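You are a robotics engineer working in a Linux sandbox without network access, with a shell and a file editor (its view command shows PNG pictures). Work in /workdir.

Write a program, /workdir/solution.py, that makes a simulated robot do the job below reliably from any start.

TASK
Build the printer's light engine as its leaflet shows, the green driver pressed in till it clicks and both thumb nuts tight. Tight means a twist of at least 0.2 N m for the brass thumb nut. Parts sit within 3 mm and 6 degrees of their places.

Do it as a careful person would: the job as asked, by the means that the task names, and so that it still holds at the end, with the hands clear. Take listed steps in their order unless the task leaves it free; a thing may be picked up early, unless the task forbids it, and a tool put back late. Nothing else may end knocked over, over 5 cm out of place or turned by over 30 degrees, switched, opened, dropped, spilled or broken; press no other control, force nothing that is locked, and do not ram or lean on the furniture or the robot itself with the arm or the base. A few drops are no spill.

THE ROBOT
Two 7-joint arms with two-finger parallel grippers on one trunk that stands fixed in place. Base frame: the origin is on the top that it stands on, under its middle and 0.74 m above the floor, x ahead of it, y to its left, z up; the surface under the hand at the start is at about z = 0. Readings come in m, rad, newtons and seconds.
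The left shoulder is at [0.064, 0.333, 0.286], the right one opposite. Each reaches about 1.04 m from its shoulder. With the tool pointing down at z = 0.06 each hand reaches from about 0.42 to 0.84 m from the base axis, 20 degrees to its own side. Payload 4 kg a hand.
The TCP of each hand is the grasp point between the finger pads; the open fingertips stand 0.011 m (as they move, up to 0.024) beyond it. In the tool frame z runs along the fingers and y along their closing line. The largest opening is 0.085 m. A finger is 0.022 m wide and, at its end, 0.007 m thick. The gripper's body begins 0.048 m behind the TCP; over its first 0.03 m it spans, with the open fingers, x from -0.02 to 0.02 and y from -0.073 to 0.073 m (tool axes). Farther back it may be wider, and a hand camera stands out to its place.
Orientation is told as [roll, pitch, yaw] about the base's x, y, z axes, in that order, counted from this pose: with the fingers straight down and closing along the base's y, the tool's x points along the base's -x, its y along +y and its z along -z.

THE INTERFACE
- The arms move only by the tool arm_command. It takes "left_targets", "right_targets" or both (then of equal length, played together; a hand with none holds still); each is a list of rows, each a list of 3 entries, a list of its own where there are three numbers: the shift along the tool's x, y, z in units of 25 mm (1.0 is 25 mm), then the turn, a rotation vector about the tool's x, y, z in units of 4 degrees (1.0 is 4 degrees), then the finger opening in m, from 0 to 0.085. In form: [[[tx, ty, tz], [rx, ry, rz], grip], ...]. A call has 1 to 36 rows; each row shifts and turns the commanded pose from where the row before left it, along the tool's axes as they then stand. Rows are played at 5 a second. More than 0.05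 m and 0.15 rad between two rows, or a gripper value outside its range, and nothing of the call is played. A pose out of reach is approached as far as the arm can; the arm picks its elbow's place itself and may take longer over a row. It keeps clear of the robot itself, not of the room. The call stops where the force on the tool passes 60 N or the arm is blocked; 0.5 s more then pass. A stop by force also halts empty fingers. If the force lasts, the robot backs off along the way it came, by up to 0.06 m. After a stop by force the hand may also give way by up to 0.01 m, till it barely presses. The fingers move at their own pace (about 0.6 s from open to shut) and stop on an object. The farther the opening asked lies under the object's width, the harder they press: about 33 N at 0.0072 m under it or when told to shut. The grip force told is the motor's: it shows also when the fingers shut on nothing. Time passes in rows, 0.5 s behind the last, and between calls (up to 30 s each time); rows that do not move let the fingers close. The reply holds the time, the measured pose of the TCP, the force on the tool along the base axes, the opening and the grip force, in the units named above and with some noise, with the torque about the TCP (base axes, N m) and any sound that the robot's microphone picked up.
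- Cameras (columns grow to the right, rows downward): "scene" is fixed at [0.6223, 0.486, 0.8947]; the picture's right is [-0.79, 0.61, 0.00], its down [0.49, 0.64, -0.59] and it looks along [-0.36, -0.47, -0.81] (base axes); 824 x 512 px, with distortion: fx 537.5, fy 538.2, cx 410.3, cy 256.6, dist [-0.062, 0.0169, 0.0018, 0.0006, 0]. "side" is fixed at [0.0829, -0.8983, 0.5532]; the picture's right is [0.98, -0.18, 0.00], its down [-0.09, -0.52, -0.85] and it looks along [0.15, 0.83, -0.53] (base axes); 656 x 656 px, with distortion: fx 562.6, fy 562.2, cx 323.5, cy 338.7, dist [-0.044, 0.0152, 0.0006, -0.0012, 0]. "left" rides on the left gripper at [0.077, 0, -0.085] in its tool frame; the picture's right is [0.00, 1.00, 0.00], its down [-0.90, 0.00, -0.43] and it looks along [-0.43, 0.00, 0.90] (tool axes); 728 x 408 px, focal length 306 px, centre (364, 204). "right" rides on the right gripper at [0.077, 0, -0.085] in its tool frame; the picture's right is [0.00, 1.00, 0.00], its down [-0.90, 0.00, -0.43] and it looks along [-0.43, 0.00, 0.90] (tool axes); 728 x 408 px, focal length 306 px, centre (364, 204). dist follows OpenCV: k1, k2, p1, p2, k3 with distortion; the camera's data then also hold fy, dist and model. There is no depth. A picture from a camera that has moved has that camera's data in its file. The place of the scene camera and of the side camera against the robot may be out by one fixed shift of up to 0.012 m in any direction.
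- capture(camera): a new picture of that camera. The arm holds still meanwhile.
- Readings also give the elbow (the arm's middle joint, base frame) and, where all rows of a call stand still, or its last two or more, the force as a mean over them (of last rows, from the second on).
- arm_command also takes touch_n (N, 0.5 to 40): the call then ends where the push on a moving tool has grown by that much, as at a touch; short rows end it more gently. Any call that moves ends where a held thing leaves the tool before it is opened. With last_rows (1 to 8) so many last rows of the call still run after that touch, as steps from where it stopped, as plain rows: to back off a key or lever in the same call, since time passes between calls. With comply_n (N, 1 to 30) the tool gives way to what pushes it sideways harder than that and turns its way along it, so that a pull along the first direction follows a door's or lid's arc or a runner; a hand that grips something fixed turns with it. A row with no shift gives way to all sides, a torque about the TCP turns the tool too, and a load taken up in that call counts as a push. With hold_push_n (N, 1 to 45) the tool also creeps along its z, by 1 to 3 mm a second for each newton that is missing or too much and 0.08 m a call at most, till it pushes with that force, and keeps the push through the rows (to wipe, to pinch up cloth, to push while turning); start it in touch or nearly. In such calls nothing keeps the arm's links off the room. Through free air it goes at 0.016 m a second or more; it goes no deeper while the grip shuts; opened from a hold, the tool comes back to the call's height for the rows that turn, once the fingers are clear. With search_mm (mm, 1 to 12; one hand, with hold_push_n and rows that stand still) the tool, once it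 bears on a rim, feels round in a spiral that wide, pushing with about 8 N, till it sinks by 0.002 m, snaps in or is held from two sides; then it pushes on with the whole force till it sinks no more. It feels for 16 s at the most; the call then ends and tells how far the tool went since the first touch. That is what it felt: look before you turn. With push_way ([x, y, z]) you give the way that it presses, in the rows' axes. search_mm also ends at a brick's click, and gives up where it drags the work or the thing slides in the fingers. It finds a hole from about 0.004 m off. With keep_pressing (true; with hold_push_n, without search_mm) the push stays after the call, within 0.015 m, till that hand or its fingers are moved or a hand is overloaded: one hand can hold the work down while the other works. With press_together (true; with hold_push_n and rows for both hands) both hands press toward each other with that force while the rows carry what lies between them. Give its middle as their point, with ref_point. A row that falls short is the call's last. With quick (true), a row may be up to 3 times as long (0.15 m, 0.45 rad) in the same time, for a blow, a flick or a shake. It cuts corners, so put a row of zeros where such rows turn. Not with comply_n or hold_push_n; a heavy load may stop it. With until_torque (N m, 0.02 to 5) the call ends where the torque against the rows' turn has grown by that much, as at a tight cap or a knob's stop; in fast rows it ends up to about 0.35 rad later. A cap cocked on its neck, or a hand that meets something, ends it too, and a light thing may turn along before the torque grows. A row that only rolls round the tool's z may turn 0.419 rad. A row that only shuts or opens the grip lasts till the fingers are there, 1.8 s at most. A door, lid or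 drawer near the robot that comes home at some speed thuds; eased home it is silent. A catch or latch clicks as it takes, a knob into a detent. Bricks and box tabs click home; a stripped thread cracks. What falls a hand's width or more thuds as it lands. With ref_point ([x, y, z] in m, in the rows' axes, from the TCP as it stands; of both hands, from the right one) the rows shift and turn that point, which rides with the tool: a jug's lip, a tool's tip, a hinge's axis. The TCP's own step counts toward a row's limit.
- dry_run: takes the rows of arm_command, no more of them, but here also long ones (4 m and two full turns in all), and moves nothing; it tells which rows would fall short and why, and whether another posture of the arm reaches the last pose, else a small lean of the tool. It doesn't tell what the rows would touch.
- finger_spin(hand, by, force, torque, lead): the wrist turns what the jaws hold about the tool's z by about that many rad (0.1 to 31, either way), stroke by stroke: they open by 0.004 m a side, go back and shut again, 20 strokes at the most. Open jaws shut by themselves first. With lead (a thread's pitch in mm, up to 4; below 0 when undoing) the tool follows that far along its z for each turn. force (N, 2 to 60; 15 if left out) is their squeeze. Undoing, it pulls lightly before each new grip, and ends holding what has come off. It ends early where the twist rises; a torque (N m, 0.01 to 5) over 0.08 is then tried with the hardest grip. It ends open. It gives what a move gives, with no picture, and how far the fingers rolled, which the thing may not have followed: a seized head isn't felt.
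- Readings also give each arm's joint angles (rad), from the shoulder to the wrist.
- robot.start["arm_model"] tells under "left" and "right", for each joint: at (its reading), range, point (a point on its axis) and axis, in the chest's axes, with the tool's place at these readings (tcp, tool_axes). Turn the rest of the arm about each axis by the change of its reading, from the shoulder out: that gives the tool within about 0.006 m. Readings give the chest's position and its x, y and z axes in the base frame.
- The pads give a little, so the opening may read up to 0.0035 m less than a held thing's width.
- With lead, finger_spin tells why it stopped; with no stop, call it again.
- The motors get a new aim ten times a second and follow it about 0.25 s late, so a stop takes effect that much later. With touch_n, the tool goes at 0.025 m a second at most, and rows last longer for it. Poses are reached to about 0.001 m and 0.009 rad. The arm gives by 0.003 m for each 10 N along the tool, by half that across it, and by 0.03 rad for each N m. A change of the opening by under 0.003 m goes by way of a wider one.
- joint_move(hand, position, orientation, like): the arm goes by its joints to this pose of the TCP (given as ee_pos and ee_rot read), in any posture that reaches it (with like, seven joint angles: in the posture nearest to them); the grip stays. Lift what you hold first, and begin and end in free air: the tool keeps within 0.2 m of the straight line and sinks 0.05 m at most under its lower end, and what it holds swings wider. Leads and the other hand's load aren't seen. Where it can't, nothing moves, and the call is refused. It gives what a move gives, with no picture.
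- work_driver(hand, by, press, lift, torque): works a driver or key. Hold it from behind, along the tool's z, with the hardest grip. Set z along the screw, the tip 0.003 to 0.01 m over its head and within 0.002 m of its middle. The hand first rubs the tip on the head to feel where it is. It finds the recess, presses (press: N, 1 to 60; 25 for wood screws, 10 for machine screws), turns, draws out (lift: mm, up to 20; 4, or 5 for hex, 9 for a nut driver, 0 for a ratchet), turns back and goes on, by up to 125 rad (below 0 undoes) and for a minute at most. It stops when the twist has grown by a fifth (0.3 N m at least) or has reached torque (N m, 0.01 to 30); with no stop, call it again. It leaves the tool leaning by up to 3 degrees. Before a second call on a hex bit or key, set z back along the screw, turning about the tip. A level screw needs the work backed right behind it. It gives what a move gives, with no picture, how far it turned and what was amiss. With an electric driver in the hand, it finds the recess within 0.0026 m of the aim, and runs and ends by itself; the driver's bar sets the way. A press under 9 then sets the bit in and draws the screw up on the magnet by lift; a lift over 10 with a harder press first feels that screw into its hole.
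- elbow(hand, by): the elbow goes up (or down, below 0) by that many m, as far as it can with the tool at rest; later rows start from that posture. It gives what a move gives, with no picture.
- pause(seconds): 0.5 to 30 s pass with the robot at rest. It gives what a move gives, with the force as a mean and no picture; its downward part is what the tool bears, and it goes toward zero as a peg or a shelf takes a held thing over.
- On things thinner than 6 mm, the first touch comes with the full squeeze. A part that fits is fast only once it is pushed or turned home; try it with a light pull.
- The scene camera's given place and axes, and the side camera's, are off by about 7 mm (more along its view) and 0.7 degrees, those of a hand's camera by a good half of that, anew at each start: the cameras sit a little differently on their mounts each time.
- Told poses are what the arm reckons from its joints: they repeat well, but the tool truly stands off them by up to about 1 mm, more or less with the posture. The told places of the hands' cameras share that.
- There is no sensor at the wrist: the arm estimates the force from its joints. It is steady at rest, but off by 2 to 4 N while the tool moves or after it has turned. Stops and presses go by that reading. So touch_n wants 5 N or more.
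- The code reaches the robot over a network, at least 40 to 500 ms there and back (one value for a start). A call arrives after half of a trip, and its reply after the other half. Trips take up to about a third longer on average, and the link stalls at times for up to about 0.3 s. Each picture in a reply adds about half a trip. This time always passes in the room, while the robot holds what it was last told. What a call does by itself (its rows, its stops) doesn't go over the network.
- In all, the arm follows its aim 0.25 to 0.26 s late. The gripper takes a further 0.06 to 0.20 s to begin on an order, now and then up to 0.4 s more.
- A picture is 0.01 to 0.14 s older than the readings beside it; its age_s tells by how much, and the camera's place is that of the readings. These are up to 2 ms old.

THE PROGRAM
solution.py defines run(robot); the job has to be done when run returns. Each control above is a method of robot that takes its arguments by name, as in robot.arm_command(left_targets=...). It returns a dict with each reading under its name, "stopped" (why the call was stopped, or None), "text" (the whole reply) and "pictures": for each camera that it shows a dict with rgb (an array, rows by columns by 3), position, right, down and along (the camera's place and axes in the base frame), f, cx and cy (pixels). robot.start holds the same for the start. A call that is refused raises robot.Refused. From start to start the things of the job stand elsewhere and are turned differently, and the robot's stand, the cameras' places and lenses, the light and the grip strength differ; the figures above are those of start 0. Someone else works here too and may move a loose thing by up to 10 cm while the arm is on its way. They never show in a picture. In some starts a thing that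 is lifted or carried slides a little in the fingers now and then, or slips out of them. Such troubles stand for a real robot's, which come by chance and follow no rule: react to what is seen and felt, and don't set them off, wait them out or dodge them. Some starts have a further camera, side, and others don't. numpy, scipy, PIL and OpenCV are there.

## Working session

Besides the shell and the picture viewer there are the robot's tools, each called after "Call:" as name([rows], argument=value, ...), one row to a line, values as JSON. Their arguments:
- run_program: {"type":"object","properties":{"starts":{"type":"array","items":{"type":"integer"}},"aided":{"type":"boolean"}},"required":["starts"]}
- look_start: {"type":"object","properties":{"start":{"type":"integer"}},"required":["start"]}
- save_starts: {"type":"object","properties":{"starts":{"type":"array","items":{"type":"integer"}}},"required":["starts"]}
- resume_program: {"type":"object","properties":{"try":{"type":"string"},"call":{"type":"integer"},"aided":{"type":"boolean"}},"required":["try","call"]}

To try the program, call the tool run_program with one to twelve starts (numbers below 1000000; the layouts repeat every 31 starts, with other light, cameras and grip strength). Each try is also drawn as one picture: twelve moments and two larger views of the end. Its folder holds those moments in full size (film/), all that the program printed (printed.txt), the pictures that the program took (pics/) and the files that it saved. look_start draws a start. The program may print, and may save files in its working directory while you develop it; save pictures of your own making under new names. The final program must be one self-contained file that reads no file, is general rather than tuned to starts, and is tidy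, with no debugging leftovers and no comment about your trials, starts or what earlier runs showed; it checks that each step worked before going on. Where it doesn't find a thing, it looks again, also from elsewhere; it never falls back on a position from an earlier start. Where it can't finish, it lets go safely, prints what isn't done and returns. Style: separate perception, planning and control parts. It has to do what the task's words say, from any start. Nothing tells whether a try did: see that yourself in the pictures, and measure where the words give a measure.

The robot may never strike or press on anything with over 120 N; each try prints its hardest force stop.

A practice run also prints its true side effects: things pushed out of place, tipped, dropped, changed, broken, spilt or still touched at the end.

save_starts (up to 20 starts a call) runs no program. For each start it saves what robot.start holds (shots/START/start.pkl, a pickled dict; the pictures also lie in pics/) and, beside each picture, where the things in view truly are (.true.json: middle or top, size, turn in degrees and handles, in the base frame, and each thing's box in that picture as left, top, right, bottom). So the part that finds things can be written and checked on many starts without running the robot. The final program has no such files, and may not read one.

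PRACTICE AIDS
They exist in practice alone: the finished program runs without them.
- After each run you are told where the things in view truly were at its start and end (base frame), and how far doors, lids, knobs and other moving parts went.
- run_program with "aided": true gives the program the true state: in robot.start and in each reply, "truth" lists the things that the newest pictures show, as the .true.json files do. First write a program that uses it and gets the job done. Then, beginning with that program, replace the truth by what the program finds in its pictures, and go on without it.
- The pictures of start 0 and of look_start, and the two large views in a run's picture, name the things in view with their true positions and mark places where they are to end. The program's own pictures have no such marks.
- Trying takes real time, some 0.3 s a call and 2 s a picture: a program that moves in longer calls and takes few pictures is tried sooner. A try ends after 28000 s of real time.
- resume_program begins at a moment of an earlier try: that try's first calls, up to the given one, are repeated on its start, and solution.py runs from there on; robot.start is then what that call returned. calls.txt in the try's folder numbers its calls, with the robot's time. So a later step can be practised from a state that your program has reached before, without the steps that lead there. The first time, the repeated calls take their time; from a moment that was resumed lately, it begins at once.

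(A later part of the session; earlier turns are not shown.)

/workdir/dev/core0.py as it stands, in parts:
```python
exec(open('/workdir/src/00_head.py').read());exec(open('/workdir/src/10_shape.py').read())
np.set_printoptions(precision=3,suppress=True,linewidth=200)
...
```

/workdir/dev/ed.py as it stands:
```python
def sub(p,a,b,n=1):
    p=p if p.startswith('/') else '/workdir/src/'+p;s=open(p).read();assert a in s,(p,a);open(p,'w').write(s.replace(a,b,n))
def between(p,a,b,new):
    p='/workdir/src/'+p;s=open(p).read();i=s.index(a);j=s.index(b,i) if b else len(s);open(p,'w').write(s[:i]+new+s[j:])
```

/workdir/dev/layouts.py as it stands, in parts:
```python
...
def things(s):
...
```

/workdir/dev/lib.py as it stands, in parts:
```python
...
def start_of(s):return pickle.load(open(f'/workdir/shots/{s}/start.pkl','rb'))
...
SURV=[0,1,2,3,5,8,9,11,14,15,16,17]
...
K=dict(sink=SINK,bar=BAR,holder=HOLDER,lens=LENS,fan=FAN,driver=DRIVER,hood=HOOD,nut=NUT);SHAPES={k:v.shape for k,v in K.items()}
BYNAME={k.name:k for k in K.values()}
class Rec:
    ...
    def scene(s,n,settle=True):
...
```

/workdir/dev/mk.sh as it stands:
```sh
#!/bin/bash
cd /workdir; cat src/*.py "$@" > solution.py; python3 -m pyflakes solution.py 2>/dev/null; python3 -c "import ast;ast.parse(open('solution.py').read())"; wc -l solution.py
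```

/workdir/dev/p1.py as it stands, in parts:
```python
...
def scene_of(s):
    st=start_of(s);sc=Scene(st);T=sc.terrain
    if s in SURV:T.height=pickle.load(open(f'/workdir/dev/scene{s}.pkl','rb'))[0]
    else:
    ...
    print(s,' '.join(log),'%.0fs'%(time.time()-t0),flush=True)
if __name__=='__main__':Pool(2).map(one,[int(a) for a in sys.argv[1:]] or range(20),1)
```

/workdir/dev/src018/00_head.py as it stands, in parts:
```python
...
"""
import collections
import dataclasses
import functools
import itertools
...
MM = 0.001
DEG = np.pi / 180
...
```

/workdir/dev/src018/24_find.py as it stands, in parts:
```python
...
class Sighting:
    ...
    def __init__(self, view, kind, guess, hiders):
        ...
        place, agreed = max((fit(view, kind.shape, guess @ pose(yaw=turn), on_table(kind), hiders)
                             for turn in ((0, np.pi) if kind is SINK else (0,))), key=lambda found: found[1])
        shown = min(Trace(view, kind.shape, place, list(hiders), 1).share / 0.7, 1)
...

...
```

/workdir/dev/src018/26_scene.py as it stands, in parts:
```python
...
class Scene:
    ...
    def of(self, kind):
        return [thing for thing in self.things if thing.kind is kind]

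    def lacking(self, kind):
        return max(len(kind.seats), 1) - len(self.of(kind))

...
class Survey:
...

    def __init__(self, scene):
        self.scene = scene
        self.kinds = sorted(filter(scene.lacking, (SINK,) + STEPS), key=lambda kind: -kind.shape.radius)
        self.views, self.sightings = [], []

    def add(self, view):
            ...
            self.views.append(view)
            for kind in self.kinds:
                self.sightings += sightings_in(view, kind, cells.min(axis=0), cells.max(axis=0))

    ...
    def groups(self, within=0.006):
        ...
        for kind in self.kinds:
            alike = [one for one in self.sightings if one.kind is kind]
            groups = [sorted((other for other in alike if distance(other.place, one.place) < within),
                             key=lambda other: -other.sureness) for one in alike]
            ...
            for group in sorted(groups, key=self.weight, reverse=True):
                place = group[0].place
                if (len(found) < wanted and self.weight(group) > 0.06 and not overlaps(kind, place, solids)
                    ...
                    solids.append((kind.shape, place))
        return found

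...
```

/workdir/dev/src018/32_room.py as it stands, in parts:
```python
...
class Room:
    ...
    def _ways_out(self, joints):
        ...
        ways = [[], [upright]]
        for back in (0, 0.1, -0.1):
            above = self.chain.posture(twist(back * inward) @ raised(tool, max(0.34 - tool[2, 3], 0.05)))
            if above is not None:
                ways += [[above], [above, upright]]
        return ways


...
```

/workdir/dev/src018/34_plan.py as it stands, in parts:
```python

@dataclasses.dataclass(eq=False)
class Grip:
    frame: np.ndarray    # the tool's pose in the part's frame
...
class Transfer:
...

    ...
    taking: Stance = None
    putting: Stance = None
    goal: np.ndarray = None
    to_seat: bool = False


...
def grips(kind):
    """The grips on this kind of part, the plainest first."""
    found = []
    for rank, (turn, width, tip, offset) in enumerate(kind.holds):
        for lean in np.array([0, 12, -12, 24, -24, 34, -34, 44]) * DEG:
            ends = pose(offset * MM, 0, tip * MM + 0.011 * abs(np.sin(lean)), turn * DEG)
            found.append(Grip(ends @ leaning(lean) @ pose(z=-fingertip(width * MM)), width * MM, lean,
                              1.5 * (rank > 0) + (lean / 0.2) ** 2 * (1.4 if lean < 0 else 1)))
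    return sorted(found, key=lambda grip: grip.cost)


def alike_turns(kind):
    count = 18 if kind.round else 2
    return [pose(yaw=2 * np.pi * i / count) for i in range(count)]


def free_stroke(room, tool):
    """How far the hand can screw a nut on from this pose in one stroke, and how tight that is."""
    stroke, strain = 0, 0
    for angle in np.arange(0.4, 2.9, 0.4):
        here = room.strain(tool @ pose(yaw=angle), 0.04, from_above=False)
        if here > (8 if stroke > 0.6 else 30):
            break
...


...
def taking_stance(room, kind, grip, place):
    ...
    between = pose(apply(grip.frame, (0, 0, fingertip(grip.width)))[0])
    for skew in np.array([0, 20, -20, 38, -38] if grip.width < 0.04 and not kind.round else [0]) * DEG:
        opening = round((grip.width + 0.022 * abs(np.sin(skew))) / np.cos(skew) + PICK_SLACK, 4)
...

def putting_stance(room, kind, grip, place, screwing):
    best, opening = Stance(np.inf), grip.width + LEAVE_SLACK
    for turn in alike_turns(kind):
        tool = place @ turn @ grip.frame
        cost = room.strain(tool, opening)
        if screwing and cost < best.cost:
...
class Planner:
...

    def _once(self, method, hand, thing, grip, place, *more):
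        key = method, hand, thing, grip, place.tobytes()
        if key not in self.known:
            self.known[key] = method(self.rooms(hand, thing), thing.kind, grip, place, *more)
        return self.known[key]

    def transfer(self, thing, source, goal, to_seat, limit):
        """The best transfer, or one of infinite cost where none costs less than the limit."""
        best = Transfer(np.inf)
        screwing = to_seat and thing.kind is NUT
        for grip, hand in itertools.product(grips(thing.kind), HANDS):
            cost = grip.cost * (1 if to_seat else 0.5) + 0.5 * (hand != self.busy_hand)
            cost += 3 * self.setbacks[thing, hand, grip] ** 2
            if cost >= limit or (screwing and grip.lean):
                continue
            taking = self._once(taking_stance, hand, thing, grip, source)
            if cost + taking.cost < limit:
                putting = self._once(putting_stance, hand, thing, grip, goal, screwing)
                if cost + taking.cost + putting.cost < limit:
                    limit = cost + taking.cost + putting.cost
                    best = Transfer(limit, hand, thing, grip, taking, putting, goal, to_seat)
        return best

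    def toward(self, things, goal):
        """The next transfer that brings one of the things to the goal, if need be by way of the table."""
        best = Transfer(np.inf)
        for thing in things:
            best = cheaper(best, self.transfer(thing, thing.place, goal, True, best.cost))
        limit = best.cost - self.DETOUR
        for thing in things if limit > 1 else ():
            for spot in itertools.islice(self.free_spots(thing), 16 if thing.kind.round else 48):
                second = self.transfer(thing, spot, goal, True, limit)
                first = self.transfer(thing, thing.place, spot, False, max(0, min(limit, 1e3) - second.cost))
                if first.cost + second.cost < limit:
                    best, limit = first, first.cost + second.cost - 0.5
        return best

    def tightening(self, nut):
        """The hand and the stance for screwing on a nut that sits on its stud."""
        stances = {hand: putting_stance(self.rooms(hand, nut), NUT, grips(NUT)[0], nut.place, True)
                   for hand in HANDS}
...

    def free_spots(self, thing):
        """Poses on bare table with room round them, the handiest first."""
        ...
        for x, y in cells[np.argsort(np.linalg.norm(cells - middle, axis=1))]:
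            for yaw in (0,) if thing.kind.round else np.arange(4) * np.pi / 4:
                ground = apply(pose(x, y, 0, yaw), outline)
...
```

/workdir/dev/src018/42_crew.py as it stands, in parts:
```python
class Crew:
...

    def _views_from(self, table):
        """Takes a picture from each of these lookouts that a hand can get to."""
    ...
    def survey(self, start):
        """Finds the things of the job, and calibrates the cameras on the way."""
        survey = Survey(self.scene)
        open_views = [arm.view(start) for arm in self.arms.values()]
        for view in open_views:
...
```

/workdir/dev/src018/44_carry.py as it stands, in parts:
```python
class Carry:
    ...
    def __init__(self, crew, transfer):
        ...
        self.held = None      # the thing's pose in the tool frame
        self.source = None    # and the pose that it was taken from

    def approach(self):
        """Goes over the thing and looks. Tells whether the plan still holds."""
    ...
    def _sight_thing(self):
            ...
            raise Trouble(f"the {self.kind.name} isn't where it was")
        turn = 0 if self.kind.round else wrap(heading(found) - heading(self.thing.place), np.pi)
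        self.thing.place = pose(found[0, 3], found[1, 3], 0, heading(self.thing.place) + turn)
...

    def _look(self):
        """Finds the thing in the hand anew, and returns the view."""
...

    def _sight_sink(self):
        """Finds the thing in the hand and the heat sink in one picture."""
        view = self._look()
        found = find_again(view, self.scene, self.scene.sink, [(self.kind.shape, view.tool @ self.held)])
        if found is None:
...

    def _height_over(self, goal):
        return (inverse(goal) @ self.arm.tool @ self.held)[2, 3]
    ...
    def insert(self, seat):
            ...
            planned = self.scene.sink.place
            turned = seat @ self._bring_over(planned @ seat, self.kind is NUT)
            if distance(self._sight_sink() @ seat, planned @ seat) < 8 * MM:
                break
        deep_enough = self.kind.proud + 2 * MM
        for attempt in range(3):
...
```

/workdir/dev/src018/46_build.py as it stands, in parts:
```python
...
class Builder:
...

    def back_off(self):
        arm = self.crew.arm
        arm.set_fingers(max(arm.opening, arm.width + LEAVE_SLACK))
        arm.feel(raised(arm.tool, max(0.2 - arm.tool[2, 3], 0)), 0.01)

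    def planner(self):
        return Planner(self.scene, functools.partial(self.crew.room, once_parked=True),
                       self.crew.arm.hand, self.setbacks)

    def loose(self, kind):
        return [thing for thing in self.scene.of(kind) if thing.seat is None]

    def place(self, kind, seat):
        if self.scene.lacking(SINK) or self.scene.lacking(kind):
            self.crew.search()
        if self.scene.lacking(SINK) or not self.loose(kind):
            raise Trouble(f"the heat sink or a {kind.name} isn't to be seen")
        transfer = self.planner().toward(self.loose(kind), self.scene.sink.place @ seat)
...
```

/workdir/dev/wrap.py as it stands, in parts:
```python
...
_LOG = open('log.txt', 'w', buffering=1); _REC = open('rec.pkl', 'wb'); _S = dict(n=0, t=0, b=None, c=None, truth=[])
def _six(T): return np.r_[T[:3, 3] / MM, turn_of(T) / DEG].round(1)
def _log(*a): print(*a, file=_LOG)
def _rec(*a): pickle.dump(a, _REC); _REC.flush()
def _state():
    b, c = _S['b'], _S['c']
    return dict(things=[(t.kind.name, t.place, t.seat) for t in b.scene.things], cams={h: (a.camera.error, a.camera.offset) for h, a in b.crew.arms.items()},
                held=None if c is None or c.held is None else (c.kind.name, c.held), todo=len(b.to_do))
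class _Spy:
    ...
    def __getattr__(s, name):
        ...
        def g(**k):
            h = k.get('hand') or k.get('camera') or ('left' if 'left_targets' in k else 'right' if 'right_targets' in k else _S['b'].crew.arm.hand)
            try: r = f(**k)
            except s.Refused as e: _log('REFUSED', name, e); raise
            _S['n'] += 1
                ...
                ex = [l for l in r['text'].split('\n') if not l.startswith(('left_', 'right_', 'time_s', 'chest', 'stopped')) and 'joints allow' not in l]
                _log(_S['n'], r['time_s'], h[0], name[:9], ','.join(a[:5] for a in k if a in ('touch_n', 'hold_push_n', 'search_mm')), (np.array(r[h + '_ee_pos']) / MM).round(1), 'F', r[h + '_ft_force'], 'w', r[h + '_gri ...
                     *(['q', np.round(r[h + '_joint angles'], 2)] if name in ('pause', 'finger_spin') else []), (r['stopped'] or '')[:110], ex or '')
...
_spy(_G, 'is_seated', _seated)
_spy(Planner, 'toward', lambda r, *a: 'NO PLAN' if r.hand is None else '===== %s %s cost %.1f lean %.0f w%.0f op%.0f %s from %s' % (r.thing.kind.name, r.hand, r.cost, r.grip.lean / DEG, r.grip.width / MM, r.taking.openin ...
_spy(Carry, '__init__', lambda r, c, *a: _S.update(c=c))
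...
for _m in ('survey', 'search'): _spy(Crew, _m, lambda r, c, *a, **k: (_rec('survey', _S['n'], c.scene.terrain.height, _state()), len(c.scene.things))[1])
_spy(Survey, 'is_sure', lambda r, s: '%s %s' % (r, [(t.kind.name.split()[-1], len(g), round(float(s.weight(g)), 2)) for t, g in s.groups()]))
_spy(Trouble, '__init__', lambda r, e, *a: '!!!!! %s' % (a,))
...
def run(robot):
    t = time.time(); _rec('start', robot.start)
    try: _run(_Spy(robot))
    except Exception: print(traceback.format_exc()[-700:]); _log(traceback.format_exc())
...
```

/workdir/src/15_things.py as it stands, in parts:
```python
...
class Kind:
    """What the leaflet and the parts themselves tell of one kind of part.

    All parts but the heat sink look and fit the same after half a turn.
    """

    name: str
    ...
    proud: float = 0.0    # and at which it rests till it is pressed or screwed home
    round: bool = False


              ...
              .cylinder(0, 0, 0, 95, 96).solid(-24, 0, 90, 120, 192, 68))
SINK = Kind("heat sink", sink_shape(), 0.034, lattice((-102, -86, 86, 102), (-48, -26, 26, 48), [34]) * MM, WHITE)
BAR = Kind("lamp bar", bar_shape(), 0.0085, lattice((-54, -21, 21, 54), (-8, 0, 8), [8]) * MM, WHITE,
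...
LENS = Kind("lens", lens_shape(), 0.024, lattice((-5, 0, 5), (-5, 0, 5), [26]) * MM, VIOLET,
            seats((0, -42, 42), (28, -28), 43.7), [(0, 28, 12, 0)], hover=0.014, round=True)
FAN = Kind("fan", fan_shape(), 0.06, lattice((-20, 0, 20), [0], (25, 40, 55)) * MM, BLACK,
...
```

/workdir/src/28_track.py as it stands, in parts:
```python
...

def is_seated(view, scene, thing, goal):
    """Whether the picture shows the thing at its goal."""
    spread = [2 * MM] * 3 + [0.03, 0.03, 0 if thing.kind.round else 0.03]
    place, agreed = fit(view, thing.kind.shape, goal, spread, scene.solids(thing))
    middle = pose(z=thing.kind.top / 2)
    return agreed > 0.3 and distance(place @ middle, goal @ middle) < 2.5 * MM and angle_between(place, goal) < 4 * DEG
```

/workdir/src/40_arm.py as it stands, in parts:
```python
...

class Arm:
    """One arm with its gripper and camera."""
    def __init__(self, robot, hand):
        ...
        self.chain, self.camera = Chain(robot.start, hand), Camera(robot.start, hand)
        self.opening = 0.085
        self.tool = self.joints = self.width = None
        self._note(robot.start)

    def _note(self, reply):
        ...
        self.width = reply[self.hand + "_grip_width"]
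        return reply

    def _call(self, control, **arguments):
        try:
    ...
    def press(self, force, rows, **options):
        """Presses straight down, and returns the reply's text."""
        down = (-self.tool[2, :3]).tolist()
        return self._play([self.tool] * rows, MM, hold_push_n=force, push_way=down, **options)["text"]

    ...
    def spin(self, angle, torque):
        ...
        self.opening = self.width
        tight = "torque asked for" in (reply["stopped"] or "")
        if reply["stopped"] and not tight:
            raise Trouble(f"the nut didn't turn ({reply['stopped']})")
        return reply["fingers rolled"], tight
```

View /workdir/v/a.png

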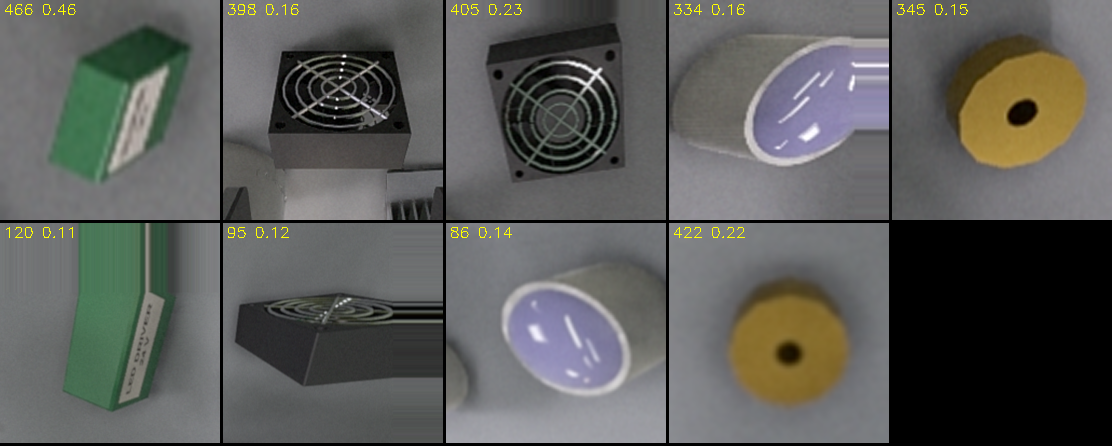

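```bash
cd /workdir && cat > /tmp/e.py <<'EOF'
import sys; sys.path.insert(0,'/workdir/dev')
from ed import *
open('/workdir/src/10_shape.py','a').write('''

class TurnedShape:
    """A shape as it lies at this pose."""

    def __init__(self, shape, frame):
        self.shape, self.frame, self.back = shape, frame, inverse(frame)
        self.spacing = shape.spacing
        self.points, self.tangents = self.edges((0, 0, 10))
        self.radius = np.linalg.norm(self.points, axis=1).max()

    def edges(self, eye):
        points, tangents = self.shape.edges(apply(self.back, eye))
        return apply(self.frame, points), tangents @ self.frame[:3, :3].T

    def hides(self, points, eye, margin):
        return self.shape.hides(apply(self.back, points), apply(self.back, eye), margin)

    def distance(self, points):
        return self.shape.distance(apply(self.back, points))

''')
sub('15_things.py','''    """What the leaflet and the parts themselves tell of one kind of part.

    All parts but the heat sink look and fit the same after half a turn.
    """
''','''    """What the leaflet and the parts themselves tell of one kind of part, standing or lying."""
''')
sub('15_things.py','''    round: bool = False
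''','''    sides: int = 2        # how often it looks the same in a full turn
    upright: "Kind" = None      # for a part that has fallen over: its kind when it stands
    lying: np.ndarray = None    # and the pose of that in its own frame

    @property
    def round(self):
        return self.sides > 4

    @property
    def part(self):
        return self.upright or self
''')
sub('15_things.py','round=True','sides=18',2)
sub('15_things.py','[34]) * MM, WHITE)','[34]) * MM, WHITE,\n            sides=1)')
open('/workdir/src/15_things.py','a').write('''

def fallen(kind, shape, roll, height, top, spots, colour, width, tip, sides=1):
    """The kind as it lies with its top toward x and its middle at this height, rolled about x."""
    lying = (twist((0, 0, height * MM), (roll * DEG, 0, 0)) @ twist(turn=(0, 90 * DEG, 0))
             @ pose(z=-kind.top / 2))
    return Kind(kind.name, TurnedShape(shape, lying), top * MM, spots * MM, colour,
                holds=[(0, width, tip, 0), (180, width, tip, 0)], sides=sides, upright=kind, lying=lying)


FALLEN = (
    fallen(FAN, FAN.shape, 90, 12.4, 24.7, lattice((-27, -20, 20, 27), (-28, 28), [25]), BLACK, 59.5, 2, sides=4),
    fallen(DRIVER, DRIVER.shape, 90, 9, 18, lattice((-15, -9), (-16, -8, 0, 8, 16), [18]), GREEN, 46, 2),
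    fallen(DRIVER, DRIVER.shape, 0, 23, 46, lattice((-14, -7, 0, 7, 14), (-3, 3), [45]), GREEN, 18, 14),
    fallen(LENS, LENS.shape, 90, 14, 14, lattice([14], (-3, 0, 3), (15, 18)), VIOLET, 28, 2),
)
''')
# finder: variants of a part
sub('24_find.py','((0, np.pi) if kind is SINK else (0,))','((0, np.pi) if kind.sides == 1 else (0,))')
sub('26_scene.py','if thing.kind is kind]','if thing.kind.part is kind]')
sub('26_scene.py','''    def lacking(self, kind):''','''    def loose(self, kind):
        return [thing for thing in self.of(kind) if thing.seat is None]

    def in_seat(self, kind, seat):
        return next((thing for thing in self.seated
                     if thing.kind is kind and distance(thing.seat, seat) < 0.01), None)

    def lacking(self, kind):''')
sub('26_scene.py','''    def __init__(self, scene):
        self.scene = scene
        self.kinds = sorted(filter(scene.lacking, (SINK,) + STEPS), key=lambda kind: -kind.shape.radius)
''','''    def __init__(self, scene, fallen_kinds=()):
        self.scene = scene
        self.kinds = sorted(filter(scene.lacking, (SINK,) + STEPS), key=lambda kind: -kind.shape.radius)
        self.sought = self.kinds + [kind for kind in fallen_kinds if kind.part in self.kinds]
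''')
sub('26_scene.py','''            for kind in self.kinds:
                self.sightings''','''            for kind in self.sought:
                self.sightings''')
sub('26_scene.py','''if one.kind is kind]
            groups = [sorted((other for other in alike if distance(other.place, one.place) < within),''','''if one.kind.part is kind]
            groups = [sorted((other for other in alike
                              if other.kind is one.kind and distance(other.place, one.place) < within),''')
between('26_scene.py','                place = group[0].place','        return found','''                thing = Thing(group[0].kind, group[0].place)
                if (len(found) < wanted and self.weight(group) > 0.06
                        and not overlaps(thing.kind, thing.place, solids)
                        and self.scene.terrain.surrounds(thing.kind.shape, thing.place)):
                    found.append((thing, group))
                    solids.append((thing.kind.shape, thing.place))
''')
sub('42_crew.py','''        survey = Survey(self.scene)
        self.arm.set_fingers''','''        survey = Survey(self.scene, FALLEN)
        self.arm.set_fingers''')
between('28_track.py','def is_seated',None,'''def is_seated(view, scene, thing, goal):
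    """Whether the picture shows the thing at its goal."""
    spread = [2 * MM] * 3 + [0.03, 0.03, 0 if thing.kind.round else 0.03]
    place, agreed = fit(view, thing.kind.shape, goal, spread, scene.solids(thing))
    seen, wanted = (apply(frame, (0, 0, thing.kind.top)) - view.pose[:3, 3] for frame in (place, goal))
    aside = np.linalg.norm(np.cross(seen, unit(wanted)))
    return agreed > 0.25 and aside < 3 * MM and angle_between(place, goal) < 6 * DEG
''')
EOF
python3 /tmp/e.py; grep -h "is_seated" runs/018_start*/log.txt | sed 's/  */ /g' | awk '{print}' | grep False | cut -c1-150;  grep -h "is_seated" runs/018_start*/log.txt | python3 -c "
import sys,re,numpy as np
D={}
for l in sys.stdin:
    m=re.search(r'is_seated (.*?) (True|False) \[(.*?)\] a([\d.]+)',l);v=np.array(m[3].split(),float);D.setdefault(m[1],[]).append((np.linalg.norm(v[:3]),np.linalg.norm(v[3:]),float(m[4])))
for k,v in D.items():v=np.array(v);print(k,len(v),v.max(0)[:2].round(1),v[:,2].min())
"
```

```text
 is_seated thumb nut False [-0.2 0.6 2.8 0.5 0.1 0. ] a0.84 TRUE d[0.4 0.8 2.1] yaw0 tilt0 (0.0s)
 is_seated thumb nut False [-0.2 0.5 2.6 0.4 -1.2 -0. ] a0.85 TRUE d[1.2 0.7 2.6] yaw0 tilt0 (0.0s)
 is_seated thumb nut False [ 0. -0.1 2.7 -0.3 -0.2 0. ] a0.77 TRUE d[-0.2 -1.2 1.7] yaw0 tilt0 (0.0s)
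 is_seated thumb nut False [ 0.4 -0.4 3.5 -0.5 -0.7 -0. ] a0.77 TRUE d[ 0.3 -0.6 1.7] yaw0 tilt0 (0.0s)
 is_seated lens False [-1.5 0. -2.2 0. 0.5 0. ] a0.95 TRUE d[-0.5 -0.2 -0.9] yaw0 tilt0 (0.0s)
lamp bar 20 [1.7 3.6] 0.46
lens holder 20 [2.1 1. ] 0.67
lens 60 [2.7 3.5] 0.42
fan 9 [3.4 2.9] 0.65
driver 6 [1.4 1.8] 0.57
hood 6 [1.4 1. ] 0.67
thumb nut 11 [3.5 1.4] 0.77
```

```bash
cd /workdir && cat > /tmp/e.py <<'EOF'
import sys; sys.path.insert(0,'/workdir/dev')
from ed import *
sub('32_room.py','''        for back in (0, 0.1, -0.1):
            above = self.chain.posture(twist(back * inward) @ raised(tool, max(0.34 - tool[2, 3], 0.05)))
            if above is not None:
                ways += [[above], [above, upright]]
''','''        for back, height in itertools.product((0, 0.1, -0.1), (0.2, 0.34)):
            above = self.chain.posture(twist(back * inward) @ raised(tool, max(height - tool[2, 3], 0.03)))
            if above is not None:
                ways += [[above], [above, upright]] if height > 0.3 else [[above]]
''')
p='34_plan.py'
sub(p,'''@dataclasses.dataclass(eq=False)
class Grip:''','''TO_SEAT, ASIDE, UPRIGHT = "into its seat", "to a handier spot", "back on its feet"


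@dataclasses.dataclass(eq=False)
class Grip:''')
sub(p,'    putting: Stance = None\n','')
sub(p,'    to_seat: bool = False','    purpose: str = None')
between(p,'    found = []\n    for rank','def free_stroke','''    found = []
    leans = [0, 12, -12, 24, -24, 34, -34, 44] + ([-40, -46, 50, 56, 62] if kind.upright else [])
    for rank, (turn, width, tip, offset) in enumerate(kind.holds):
        for lean in np.array(leans) * DEG:
            ends = pose(offset * MM, 0, tip * MM + 0.011 * abs(np.sin(lean)), turn * DEG)
            cost = 1.5 * (rank > 0) + (lean / 0.2) ** 2 * (1.4 if lean < 0 else 1)
            found.append(Grip(ends @ leaning(lean) @ pose(z=-fingertip(width * MM)), width * MM, lean,
                              cost / 4 if kind.upright else cost))
    return sorted(found, key=lambda grip: grip.cost)


def turns_round(count):
    return [pose(yaw=2 * np.pi * i / count) for i in range(count)]


def alike_turns(kind):
    return turns_round(1 if kind.upright else kind.sides)


''')
sub(p,'if grip.width < 0.04 and not kind.round else','if kind.shape.radius > 1.8 * grip.width else')
between(p,'def putting_stance','        tool = place @ turn @ grip.frame\n        cost','''def putting_stance(room, kind, grip, place, purpose):
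    best, opening = Stance(np.inf), grip.width + LEAVE_SLACK
    screwing = kind is NUT and purpose == TO_SEAT
    turns = [turn @ inverse(kind.lying) for turn in turns_round(18)] if purpose == UPRIGHT else alike_turns(kind)
    for turn in turns:
''')
between(p,'    def _once(self','    def tightening','''    def _once(self, method, hand, thing, grip, place, *more):
        key = method, hand, thing, grip, place.tobytes(), more
        if key not in self.known:
            self.known[key] = method(self.rooms(hand, thing), thing.kind, grip, place, *more)
        return self.known[key]

    def _transfer(self, thing, source, goal, purpose, limit):
        """The best transfer, or one of infinite cost where none costs less than the limit."""
        best = Transfer(np.inf)
        for grip, hand in itertools.product(grips(thing.kind), HANDS):
            cost = grip.cost * (1 if purpose == TO_SEAT else 0.5) + 0.5 * (hand != self.busy_hand)
            cost += 3 * self.setbacks[thing, hand, grip] ** 2
            if cost >= limit or (thing.kind is NUT and purpose == TO_SEAT and grip.lean):
                continue
            taking = self._once(taking_stance, hand, thing, grip, source)
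            if cost + taking.cost < limit:
                putting = self._once(putting_stance, hand, thing, grip, goal, purpose)
                if cost + taking.cost + putting.cost < limit:
                    limit = cost + taking.cost + putting.cost
                    best = Transfer(limit, hand, thing, grip, taking, goal, purpose)
        return best

    def _first_leg(self, things, goal, purpose):
        """The next transfer that brings one of the things to the goal, if need be by way of the table."""
        best = Transfer(np.inf)
        for thing in things:
            best = cheaper(best, self._transfer(thing, thing.place, goal, purpose, best.cost))
        limit = best.cost - self.DETOUR
        for thing in things if limit > 1 else ():
            for spot in itertools.islice(self._free_spots(thing), 16 if thing.kind.round else 48):
                second = self._transfer(thing, spot, goal, purpose, limit)
                first = self._transfer(thing, thing.place, spot, ASIDE, max(0, min(limit, 1e3) - second.cost))
                if first.cost + second.cost < limit:
                    best = dataclasses.replace(first, cost=first.cost + second.cost + self.DETOUR)
                    limit = first.cost + second.cost - 0.5
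        return best

    def toward(self, things, seat):
        """The next transfer on the way of one of the things to the seat. Those that stand go first."""
        standing = [thing for thing in things if not thing.kind.upright]
        if standing:
            return self._first_leg(standing, seat, TO_SEAT)
        thing = things[0]
        leant = [grip for grip in grips(thing.kind) if grip.lean > 0.9 or -0.75 < grip.lean < -0.65]
        spot = min(itertools.islice(self._free_spots(thing), 0, 400, 32), default=thing.place,
                   key=lambda spot: min(self._once(putting_stance, hand, thing, grip, spot, UPRIGHT).cost
                                        for hand in HANDS for grip in leant))
        return self._first_leg([thing], spot, UPRIGHT)

''')
sub(p,'nut.place, True)','nut.place, TO_SEAT)')
sub(p,'def free_spots','def _free_spots')
sub(p,'np.arange(4) * np.pi / 4','np.arange(8 if thing.kind.upright else 4) * np.pi / 4')

p='44_carry.py'
sub(p,"heading(self.thing.place), np.pi)","heading(self.thing.place), 2 * np.pi / self.kind.sides)")
between(p,'    def _look(self)','    def _sight_sink','''    def _look(self, may_swing=True):
        """Finds the thing in the hand anew, and returns the view."""
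        if not self.arm.holds(self.grip.width):
            raise Trouble(f"the {self.kind.name} slipped out of the fingers")
        view = self.arm.look()
        self.held = find_held(view, self.kind, self.held, may_swing)
        return view

    def _bring_over(self, goal, purpose):
        """Carries the thing to above the goal, and tells which way round it is to go there."""
        stance = putting_stance(self.crew.room(self.arm.hand), self.kind, self.grip, goal, purpose)
        if stance.turn is None:
            raise Trouble(f"the hand can't bring the {self.kind.name} {purpose}")
        self.crew.go_above(goal @ stance.turn @ self.grip.frame, moved_balls(self.held, outline_balls(self.kind)))
        return stance.turn

''')
sub(p,'self._bring_over(planned @ seat, self.kind is NUT)','self._bring_over(planned @ seat, TO_SEAT)')
between(p,'        deep_enough =',None,'''        deep_enough = self.kind.proud + 2.5 * MM
        for attempt in range(3):
            goal = self._line_up(turned)
            tool = goal @ inverse(self.held)
            self.arm.feel(raised(tool, self.kind.proud - 4 * MM), by_way_of=[raised(tool, self.kind.hover - MM)])
            if attempt and self._height_over(goal) > deep_enough:
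                self.arm.press(10, 4, search_mm=3)
            self._look(may_swing=False)
            if self._height_over(goal) < deep_enough:
                return
        raise Trouble(f"the {self.kind.name} doesn't go into its seat")

    def click_in(self):
        for force in (20, 28):
            self.arm.press(force, 11)
            if self.arm.snaps > self.snaps_before:
                return
        raise Trouble(f"the {self.kind.name} didn't click")

    def hand_over(self, seat=None):
        """Makes the thing part of the scene again: in this seat, or else on the table."""
        self.thing.place = flattened(self.arm.tool @ self.held) if seat is None else self.scene.sink.place @ seat
        self.thing.seat, self.held = seat, None
        self.scene.things.append(self.thing)

    def leave(self):
        """Opens the fingers and goes up. Returns a view taken on the way."""
        tool = self.arm.tool
        self.arm.set_fingers(self.grip.width + LEAVE_SLACK)
        self.arm.move(raised(tool, NEAR), 0.01)
        view = self.arm.look()
        self.crew.rise(tool)
        return view

    def set_down(self, spot, purpose):
        goal = spot @ self._bring_over(spot, purpose)
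        for height in (NEAR, 0.008):
            self._look()
            self.arm.move(raised(goal, height) @ inverse(self.held))
        self.arm.feel(raised(goal, -2 * MM) @ inverse(self.held))
        if purpose == UPRIGHT:
            self.thing.kind, self.held = self.kind.upright, self.held @ self.kind.lying
        self.hand_over()
        self.leave()
''')
sub(p,'''        self.source = None    # and the pose that it was taken from
''','''        self.source = None    # and the pose that it was taken from
        self.snaps_before = self.arm.snaps
''')
p='40_arm.py'
sub(p,'        self.opening = 0.085\n','        self.opening = 0.085\n        self.snaps = 0\n')
sub(p,'''        return reply

    def _call''','''        self.snaps += "snap" in reply["text"]
        return reply

    def _call''')
sub(p,'"""Presses straight down, and returns the reply\'s text."""','"""Presses straight down."""')
sub(p,'return self._play([self.tool] * rows, MM, hold_push_n=force, push_way=down, **options)["text"]','self._play([self.tool] * rows, MM, hold_push_n=force, push_way=down, **options)')
sub('42_crew.py','''    def _views_from''','''    def back_off(self):
        """Goes gently up from wherever the working hand is, as far as it easily reaches."""
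        tool = self.arm.tool
        for height in np.arange(0.2 - tool[2, 3], 0, -0.02):
            if height < 0.06 or self.arm.chain.posture(raised(tool, height)) is not None:
                return self.arm.feel(raised(tool, height), 0.01)

    def _views_from''')
open('/workdir/src/46_build.py','w').write('''

class Nuts:
    """Screws the thumb nuts down their studs."""

    THREAD = 40                     # how far a nut turns till it is tight, in rad
    RUN_ON = 25                     # and how far it goes on before the other one does
    TWISTS = (0.33, 0.27, 0.22)     # in N m; a nut gets the highest that the fingers give without slipping

    def __init__(self, crew):
        self.crew, self.scene = crew, crew.scene
        self.turned = collections.Counter()

    def _height(self, nut):
        return NUT.proud * max(1 - self.turned[nut] / self.THREAD, 0)

    def _turn(self, nut, home, angle, torque):
        """Turns the nut stroke by stroke, and tells whether it has come tight.

        Home is the pose at which a stroke begins once the nut is down.
        """
        arm = self.crew.arm
        stroke = max(free_stroke(self.crew.room(arm.hand, nut), home)[0], 0.4)
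        for _ in range(int(angle / stroke) + 1):
            if angle_between(arm.tool, home) > 0.1:
                arm.roll_back(raised(home, self._height(nut)))
            rolled, tight = arm.spin(stroke, torque)
            self.turned[nut] += rolled
            nut.seat = pose(*nut.seat[:2, 3], NUT.seats[0][2, 3] + self._height(nut))
            nut.place = self.scene.sink.place @ nut.seat
            if tight:
                return True
        return False

    def run_on(self, nut):
        """Starts the nut that the hand has just set on its stud."""
        self._turn(nut, raised(self.crew.arm.tool, -NUT.proud), self.RUN_ON, self.TWISTS[-1])

    def _get_round(self, nut, hand, grip):
        """Brings the open fingers down round the nut, and returns the tool's pose."""
        arm, planned = self.crew.use(hand), nut.place
        self.crew.go_above(planned @ grip)
        self.crew.sight_sink(arm.look())
        if distance(nut.place, planned) > 8 * MM:
            raise Trouble("the heat sink has moved")
        arm.opening = grips(NUT)[0].width + PICK_SLACK
        arm.move(raised(nut.place @ grip, 0.02))
        place, agreed = find_near(arm.look(), NUT, nut.place, self.scene.solids(nut), 3 * MM)
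        if agreed < 0.2:
            raise Trouble("the thumb nut isn't to be seen on its stud")
        tool = twist(place[:3, 3] - nut.place[:3, 3]) @ nut.place @ grip
        arm.feel(tool, 5 * MM)
        if distance(arm.tool, tool) > 3 * MM:
            raise Trouble("the fingers didn't get round the thumb nut")
        return tool

    def tighten(self, nut, hand, stance):
        if stance.turn is None:
            raise Trouble("no hand can get at the thumb nut")
        home = raised(self._get_round(nut, hand, stance.turn @ grips(NUT)[0].frame), -self._height(nut))
        tight = any(self._turn(nut, home, max(self.THREAD + 4 - self.turned[nut], 2), torque)
                    for torque in self.TWISTS)
        self.crew.rise(self.crew.arm.tool)
        if not tight:
            raise Trouble("the thumb nut hasn't come tight")


class Builder:
    """Goes through the leaflet's steps."""

    def __init__(self, robot):
        self.start = robot.start
        self.scene = Scene(robot.start)
        self.crew = Crew(robot, self.scene)
        self.nuts = Nuts(self.crew)
        self.setbacks = collections.Counter()
        self.to_tighten = [NUT.seats[index] for index in (1, 0, 1)]
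        self.sought_at = None    # how many things were known after the last search

    def to_place(self):
        return [(kind, seat) for kind in STEPS for seat in kind.seats if self.scene.in_seat(kind, seat) is None]

    def build(self):
        self.crew.survey(self.start)
        attempts = collections.Counter()
        while self.to_tighten:
            to_place = self.to_place()
            attempts[len(to_place), len(self.to_tighten)] += 1
            if max(attempts.values()) > 12:
                raise Stuck("a step failed again and again")
            try:
                self.find_missing(to_place[0][0] if to_place else None)
                if to_place:
                    self.place(*to_place[0])
                else:
                    self.tighten()
            except Trouble as trouble:
                print(f"Trouble: {trouble}.")
                self.let_go()

    def let_go(self):
        """Opens the working hand and takes it up out of the way."""
        with contextlib.suppress(Trouble):
            self.crew.arm.set_fingers(max(self.crew.arm.opening, self.crew.arm.width + LEAVE_SLACK))
            self.crew.back_off()

    def planner(self):
        return Planner(self.scene, functools.partial(self.crew.room, once_parked=True),
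                       self.crew.arm.hand, self.setbacks)

    def find_missing(self, kind):
        """Looks for things that have gone missing, and looks again if the next step needs them."""
        def needed():
            return SINK if self.scene.lacking(SINK) else None if self.scene.loose(kind) else kind

        lost = any(map(self.scene.lacking, STEPS)) and len(self.scene.things) != self.sought_at
        for attempt in range(2):
            if needed() or (lost and not attempt):
                self.crew.search()
                self.sought_at = len(self.scene.things)
        if needed():
            raise Stuck(f"a {needed().name} is nowhere to be seen")

    def place(self, kind, seat):
        """Brings a part into the seat, or one step nearer to that."""
        transfer = self.planner().toward(self.scene.loose(kind), self.scene.sink.place @ seat)
        if transfer.hand is None:
            raise Stuck(f"no hand can bring a {kind.name} to its place")
        carry = Carry(self.crew, transfer)
        try:
            if not carry.approach():
                return
            carry.take()
            if transfer.purpose == TO_SEAT:
                self.mount(carry, seat)
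            else:
                carry.set_down(transfer.goal, transfer.purpose)
        except Trouble:
            self.setbacks[transfer.thing, transfer.hand, transfer.grip] += 1
            if carry.held is not None and carry.arm.holds(transfer.grip.width):
                self.crew.back_off()
                carry.set_down(carry.source, ASIDE)
            raise

    def mount(self, carry, seat):
        carry.insert(seat)
        if carry.kind is DRIVER:
            carry.click_in()
        carry.hand_over(seat)
        if carry.kind is NUT:
            self.nuts.run_on(carry.thing)
        view = carry.leave()
        if not is_seated(view, self.scene, carry.thing, self.crew.sight_sink(view) @ carry.thing.seat):
            print(f"the {carry.kind.name} doesn't look seated")

    def tighten(self):
        nut = self.scene.in_seat(NUT, self.to_tighten[0])
        self.nuts.tighten(nut, *self.planner().tightening(nut))
        del self.to_tighten[0]


def run(robot):
    builder = Builder(robot)
    try:
        builder.build()
        print("The light engine is built.")
    except (Stuck, Trouble) as reason:
        builder.let_go()
        left = collections.Counter(kind.name for kind, _ in builder.to_place())
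        print(f"Giving up: {reason}. Not done:",
              "".join(f"{count} x {name} to put in place; " for name, count in left.items())
              + "the thumb nuts to tighten.")
''')
sub('40_arm.py','''class Arm:''','''class Stuck(Exception):
    """The job can't be finished."""


class Arm:''')
between('44_carry.py','        found = find_again(view, self.scene, self.scene.sink','    def _height_over','''        return self.crew.sight_sink(view, [(self.kind.shape, view.tool @ self.held)])

''')
sub('42_crew.py','''    def _views_from''','''    def sight_sink(self, view, load=()):
        """The heat sink's pose as this view shows it. The scene takes it over."""
        found = find_again(view, self.scene, self.scene.sink, load)
        if found is None:
            raise Trouble("the heat sink isn't where it was")
        self.scene.move_sink(flattened(found))
        return found

    def _views_from''')
sub('00_head.py','import collections\n','import collections\nimport contextlib\n')
EOF
python3 /tmp/e.py; dev/mk.sh; cat > dev/p2.py <<'EOF'
from p1 import *
def one(a):
    s,i=a;rng=np.random.default_rng(s*10+i)
    st,sc=scene_of(s);ch={h:Chain(st,h) for h in HANDS};o=dict(zip(HANDS,HANDS[::-1]));park=parking(np.zeros(7));q={h:park for h in HANDS}
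    rooms=lambda h,*t:Room(ch[h],sc.terrain,sc.solids(*t),arm_balls(ch[o[h]],park));log=[];t0=time.time()
    lk=FALLEN[i]
    for kind in STEPS[:STEPS.index(lk.part)]:
        for t,seat in zip(sc.of(kind),kind.seats):t.seat=seat
    sc.move_sink(sc.sink.place)
    t=sc.of(lk.part)[0];t.kind=lk;t.place=t.place@pose(yaw=rng.uniform(0,6.28))
    for k in range(5):
        kind=t.kind;tr=Planner(sc,rooms,'right',collections.Counter()).toward([t],sc.sink.place@lk.part.seats[0])
        if tr.hand is None:log.append('FAIL');break
        h,g=tr.hand,tr.grip;turn=putting_stance(rooms(h,t),kind,g,tr.goal,tr.purpose).turn
        a,b=[ch[h].posture(rooms(h).above(P@g.frame)) for P in(t.place@tr.taking.turn,tr.goal@turn)]
        r=[rooms(h).route(q[h],a,.05),rooms(h,t).route(a,b,g.width,moved_balls(inverse(g.frame),outline_balls(kind)))];q[h]=b
        log.append('%s:%s%.0f/%d%s'%(tr.purpose.split()[-1],h[0],tr.cost,round(g.lean/DEG),''.join('X' if x is None else '*'*(len(x)-1) for x in r)))
        t.place=tr.goal
        if tr.purpose==UPRIGHT:t.place=tr.goal@turn@kind.lying;t.kind=kind.part
        if tr.purpose==TO_SEAT:break
    print(s,lk.name,' '.join(log),'%.0fs'%(time.time()-t0),flush=True)
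if __name__=='__main__':Pool(2).map(one,[(s,(j+k)%4) for j,s in enumerate(SURV) for k in map(int,sys.argv[1:])],1)
EOF
cd dev; timeout 550 python3 p2.py 0
```

```text
1903 solution.py
0 fan feet:r8/44 seat:r2/0 9s
2 driver feet:r2/50 seat:r1/12* 4s
1 driver spot:l12/-12 feet:l5/50 seat:l3/0 14s
5 fan feet:l3/44* seat:r2/0 4s
3 lens spot:r10/-12* feet:l3/-40** seat:r0/0 19s
8 driver spot:l19/-24 feet:r2/-34* seat:r2/0* 16s
9 driver feet:l3/50* seat:l2/-12** 5s
11 lens spot:r9/-12** feet:r3/-40 seat:r0/0 17s
14 fan spot:r32/0 spot:r10/-12 feet:l3/44* seat:l3/0*** 28s
15 driver spot:l14/-34* feet:l6/44 seat:r5/0 19s
17 lens spot:r9/0 feet:r3/-34 seat:r0/0 17s
16 driver spot:l11/-24 feet:l6/-34* seat:l2/12* 32s
```

```bash
cd /workdir && cat > /tmp/e.py <<'EOF'
import sys; sys.path.insert(0,'/workdir/dev')
from ed import *
p='/workdir/dev/wrap.py'
sub(p,"            try: r = f(**k)\n","            if _S['t'] > _CAP or time.time() - _T0 > 2.3 * _CAP: raise RuntimeError('cap')\n            try: r = f(**k)\n")
sub(p,"def _six(T)","_CAP = 1750; _T0 = time.time(); _EXP = {}\ndef _six(T)")
sub(p,"(t.kind.name, t.place, t.seat)","(_kn(t.kind), t.place, t.seat)")
sub(p,"(c.kind.name, c.held), todo=len(b.to_do))","(_kn(c.kind), c.held))")
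sub(p,"def _state():","def _kn(k): return k.name + (str(FALLEN.index(k)) if k.upright else '')\ndef _state():")
sub(p,"(r.thing.kind.name, r.hand","(_kn(r.thing.kind), r.hand")
sub(p,"'seat' if r.to_seat else 'STAGE'","r.purpose.split()[-1]")
sub(p,"(t.kind.name.split()[-1], len(g)","(_kn(t.kind).split()[-1], len(g)")
sub(p,"'w', r[h + '_grip_width'],","'w', r[h + '_grip_width'], 'g', r[h + '_grasp_force'],")
sub(p,"try: _run(_Spy(robot))","try: _EXP.get(tuple(np.round(robot.start['left_ee_pos'], 3)), _run)(_Spy(robot))")
sub('/workdir/dev/lib.py',"BYNAME={k.name:k for k in K.values()}","BYNAME={k.name:k for k in K.values()};BYNAME.update({k.name+str(i):k for i,k in enumerate(FALLEN)})")
EOF
python3 /tmp/e.py; cat > dev/x8.py <<'EOF'

def _where(kind, P):
    key = kind.name.split()[-1]
    T = [t for t in _S['truth'] if key == t['name'].split()[-1] or key == 'driver' and key in t['name']]
    T = [t for t in T if all(np.linalg.norm(t['centre'][:2] - o.place[:2, 3]) > .012 for o in _S['b'].scene.things) and all(np.linalg.norm(np.subtract(t['centre'], f['centre'])) > .012 for f in _S['fallen'])]
    return min(T, key=lambda t: np.linalg.norm(t['centre'] - P[:3, 3])) if T else None
def _drop(b, thing, tilted):
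    kind = thing.kind
    for _ in range(2):
        tr = b.planner()._transfer(thing, thing.place, thing.place, ASIDE, np.inf)
        if tr.hand is None: return
        c = Carry(b.crew, tr)
        if c.approach(): break
    arm = c.arm
    def rise(tool):
        if tilted:
            arm.move(raised(tool, .07)); P = arm.tool @ c.held @ pose(z=kind.top / 2); room = b.crew.room(arm.hand)
            opts = [P @ pose(yaw=y) @ twist(turn=(a * DEG, 0, 0)) @ pose(yaw=-y) @ inverse(P) @ arm.tool for a in (55, -55, 40, -40, 25, -25) for y in ((0, .8, 1.6, 2.4) if kind.round else (0,))]
            arm.move(next((o for o in opts if room.strain(o, .04, False) < 30), arm.tool)); arm.set_fingers(tr.grip.width + .015); arm.move(raised(arm.tool, .04)); arm.move(b.crew.room(arm.hand).above(tool))
        else:
            rows = arm._rows(arm.tool, b.crew.room(arm.hand).above(tool), .02)
            for r in rows[4:]: r[2] = min(tr.grip.width + .015, .085)
            arm._call(arm.robot.arm_command, **{arm.hand + '_targets': rows})
    b.crew.rise = rise
    try: c.take()
    finally: del b.crew.rise
    c.held = None; arm.set_fingers(.085); b.crew.back_off(); arm.look()
    t = _where(kind, thing.place)
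    print(kind.name.split()[-1], 'T' if tilted else '', 'lean%.0f' % (tr.grip.lean / DEG), None if t is None else ('moved %.0f tilt %s' % (np.linalg.norm(t['centre'][:2] - thing.place[:2, 3]) / MM, t['tilt'])), end='; ')
    if t is not None and t['tilt'] < 3: thing.place = pose(*t['centre'][:2], 0, t['yaw'] * DEG); b.scene.things.append(thing)
    elif t is not None: _S['fallen'].append(t)
def _drops(robot):
    b = Builder(robot); b.crew.survey(b.start); sc = b.scene; _S['fallen'] = []
    for tilted in (0, 1):
        for thing in sc.of(LENS)[:max(len(sc.of(LENS)) - 4, 0) if tilted else 4] + sc.of(DRIVER) + sc.of(FAN) + sc.of(NUT)[:2 - tilted] + sc.of(HOOD)[tilted:]:
            try: _drop(b, thing, tilted)
            except Trouble as e: print(e); b.let_go()
    for v in b.crew._views_from(LOOKOUTS): pass
    for t in _S['fallen']:
        th = Thing(LENS, pose(*t['centre'][:2])); tr = b.planner()._transfer(th, th.place, th.place, ASIDE, np.inf)
        if tr.hand is None: continue
        try:
            arm = b.crew.use(tr.hand); tool = th.place @ tr.taking.turn @ tr.grip.frame; b.crew.go_above(tool); arm.set_fingers(.085); arm.look()
        except Trouble as e: print(e)
    print(); b.crew.search()
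    for thing in [t for t in sc.things if t.kind.upright]:
        part = thing.kind.part; sc.loose = lambda k: [thing]
        for _ in range(4):
            if thing.kind.upright and thing in sc.things:
                try: b.place(part, part.seats[0])
                except (Trouble, Stuck) as e: print(e); b.let_go()
        print('righted?', _kn(thing.kind), _true(part, thing.place))
EOF
cd dev; python3 -c "
from lib import *
for s in (0,2,3): print('_EXP[%s] = _drops'%(tuple(float(x) for x in np.round(start_of(s)['left_ee_pos'],3)),))
" >> x8.py; tail -3 x8.py; cd ..; dev/mk.sh dev/wrap.py dev/x8.py; cat dev/fake.py | head -40
```

```text
_EXP[(0.374, -0.039, 0.352)] = _drops
_EXP[(0.497, 0.22, 0.258)] = _drops
_EXP[(0.435, 0.148, 0.252)] = _drops
2029 solution.py
from lib import *
class Fake:
    class Refused(Exception):pass
    def __init__(s,n):s.start=start_of(n);s.r=dict(s.start)
    def joint_move(s,hand,position,orientation,like):
        s.r=dict(s.r);s.r[hand+'_ee_pos']=position;s.r[hand+'_ee_rot']=orientation;s.r[hand+'_joint angles']=like;return s.r
    def pause(s,seconds):return s.r
    def capture(s,camera):return s.r
if __name__=='__main__':
    exec(open('x7.py').read());os.chdir('/tmp')
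    for n in range(20):t=time.time();print('==',n);run(Fake(n));print(time.time()-t)
```

```bash
cd /workdir && cat > dev/fake.py <<'EOF'
"""control-flow smoke test: kinematic robot, perception stubbed.  fake.py START [fallen index ...]"""
import sys,lib,p1
from lib import *
G=lib.__dict__;ST={}
class Fake:
    class Refused(Exception):pass
    def __init__(s,n):s.start=start_of(n);s.r=dict(s.start,stopped=None,text='');s.ch={h:Chain(s.start,h) for h in HANDS};s.n=0
    def put(s,h,T,q=None):
        s.r=dict(s.r,stopped=None,text='');s.n+=1;s.r[h+'_ee_pos']=T[:3,3];s.r[h+'_ee_rot']=Rotation.from_matrix((T@TOOL_DOWN)[:3,:3]).as_euler('xyz')
        q=s.ch[h].posture(T) if q is None else q
        if q is not None:s.r[h+'_joint angles']=q
        return s.r
    def joint_move(s,hand,position,orientation,like):return s.put(hand,s.ch[hand].tool(like),like)
    def arm_command(s,**k):
        json.dumps(k);h='left' if 'left_targets' in k else 'right';rows=k[h+'_targets'];T=told_tool(s.r,h);assert 1<=len(rows)<=36,len(rows)
        for a,b,g in rows:
            a=np.array(a)*.025;b=np.array(b)*4*DEG;assert np.linalg.norm(a)<=.05 and np.linalg.norm(b)<=(.15 if a.any() or b[:2].any() else .419),(a,b);T=T@twist(a,b)
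        c=ST.get('c');shut=c and g<c.grip.width and abs(g+8*MM-c.grip.width)<6*MM
        if 'touch_n' in k and shut:T=raised(T,.003)
        r=s.put(h,T);r[h+'_grip_width']=c.grip.width if shut else g
        if 'hold_push_n' in k:r['text']='snap'
        return r
    def finger_spin(s,hand,by,force,torque,lead):
        T=told_tool(s.r,hand);key=tuple(np.round(apply(inverse(ST['b'].scene.sink.place),T[:3,3])[:1]/.05));d=ST.get(key,0);by2=min(by,39.5-d);ST[key]=d+by2
        r=s.put(hand,T@pose(yaw=by2));r[hand+'_grip_width']=.04;r['fingers rolled']=by2+.1
        if by2<by and torque<.3:r['stopped']='torque asked for'
        print('%.0f/%.2f'%(T[2,3]/MM,torque),end=' ');return r
    def pause(s,seconds):return s.r
    def capture(s,camera):return s.r
class V:
    def __init__(s,arm):s.tool=arm.tool;s.pose=arm.tool@MOUNT
Arm.look=lambda a:V(a)
G.update(find_again=lambda v,s,t,*a:t.place,find_held=lambda v,k,h,*a:h,is_seated=lambda *a:True,find_near=lambda v,k,P,*a:(P,1))
def spy(cls,key):
    f=cls.__init__
    def g(s,*a):f(s,*a);ST[key]=s
    cls.__init__=g
spy(Carry,'c');spy(Builder,'b')
def survey(crew,start):
    sc=p1.scene_of(n)[1];crew.scene.things=sc.things;crew.scene.terrain=sc.terrain
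    for i in sys.argv[2:]:k=FALLEN[int(i)];sc.of(k.part)[0].kind=k
Crew.survey=survey
n=int(sys.argv[1]);F=Fake(n);t=time.time();run(F);print(F.n,'calls %.0fs'%(time.time()-t))
EOF
cd dev; python3 fake.py 2 0 1 3 2>&1 | tail -12
```

```text
113/0.22 113/0.22 112/0.22 112/0.22 111/0.22 111/0.22 110/0.22 110/0.22 109/0.22 109/0.22 113/0.22 113/0.22 112/0.22 112/0.22 111/0.22 111/0.22 110/0.22 110/0.22 109/0.22 109/0.22 109/0.33 109/0.33 108/0.33 108/0.33 107/0.33 107/0.33 107/0.33 107/0.27 109/0.33 109/0.33 108/0.33 108/0.33 107/0.33 107/0.33 107/0.33 107/0.27 107/0.33 107/0.33 107/0.27 The light engine is built.
340 calls 52s
```

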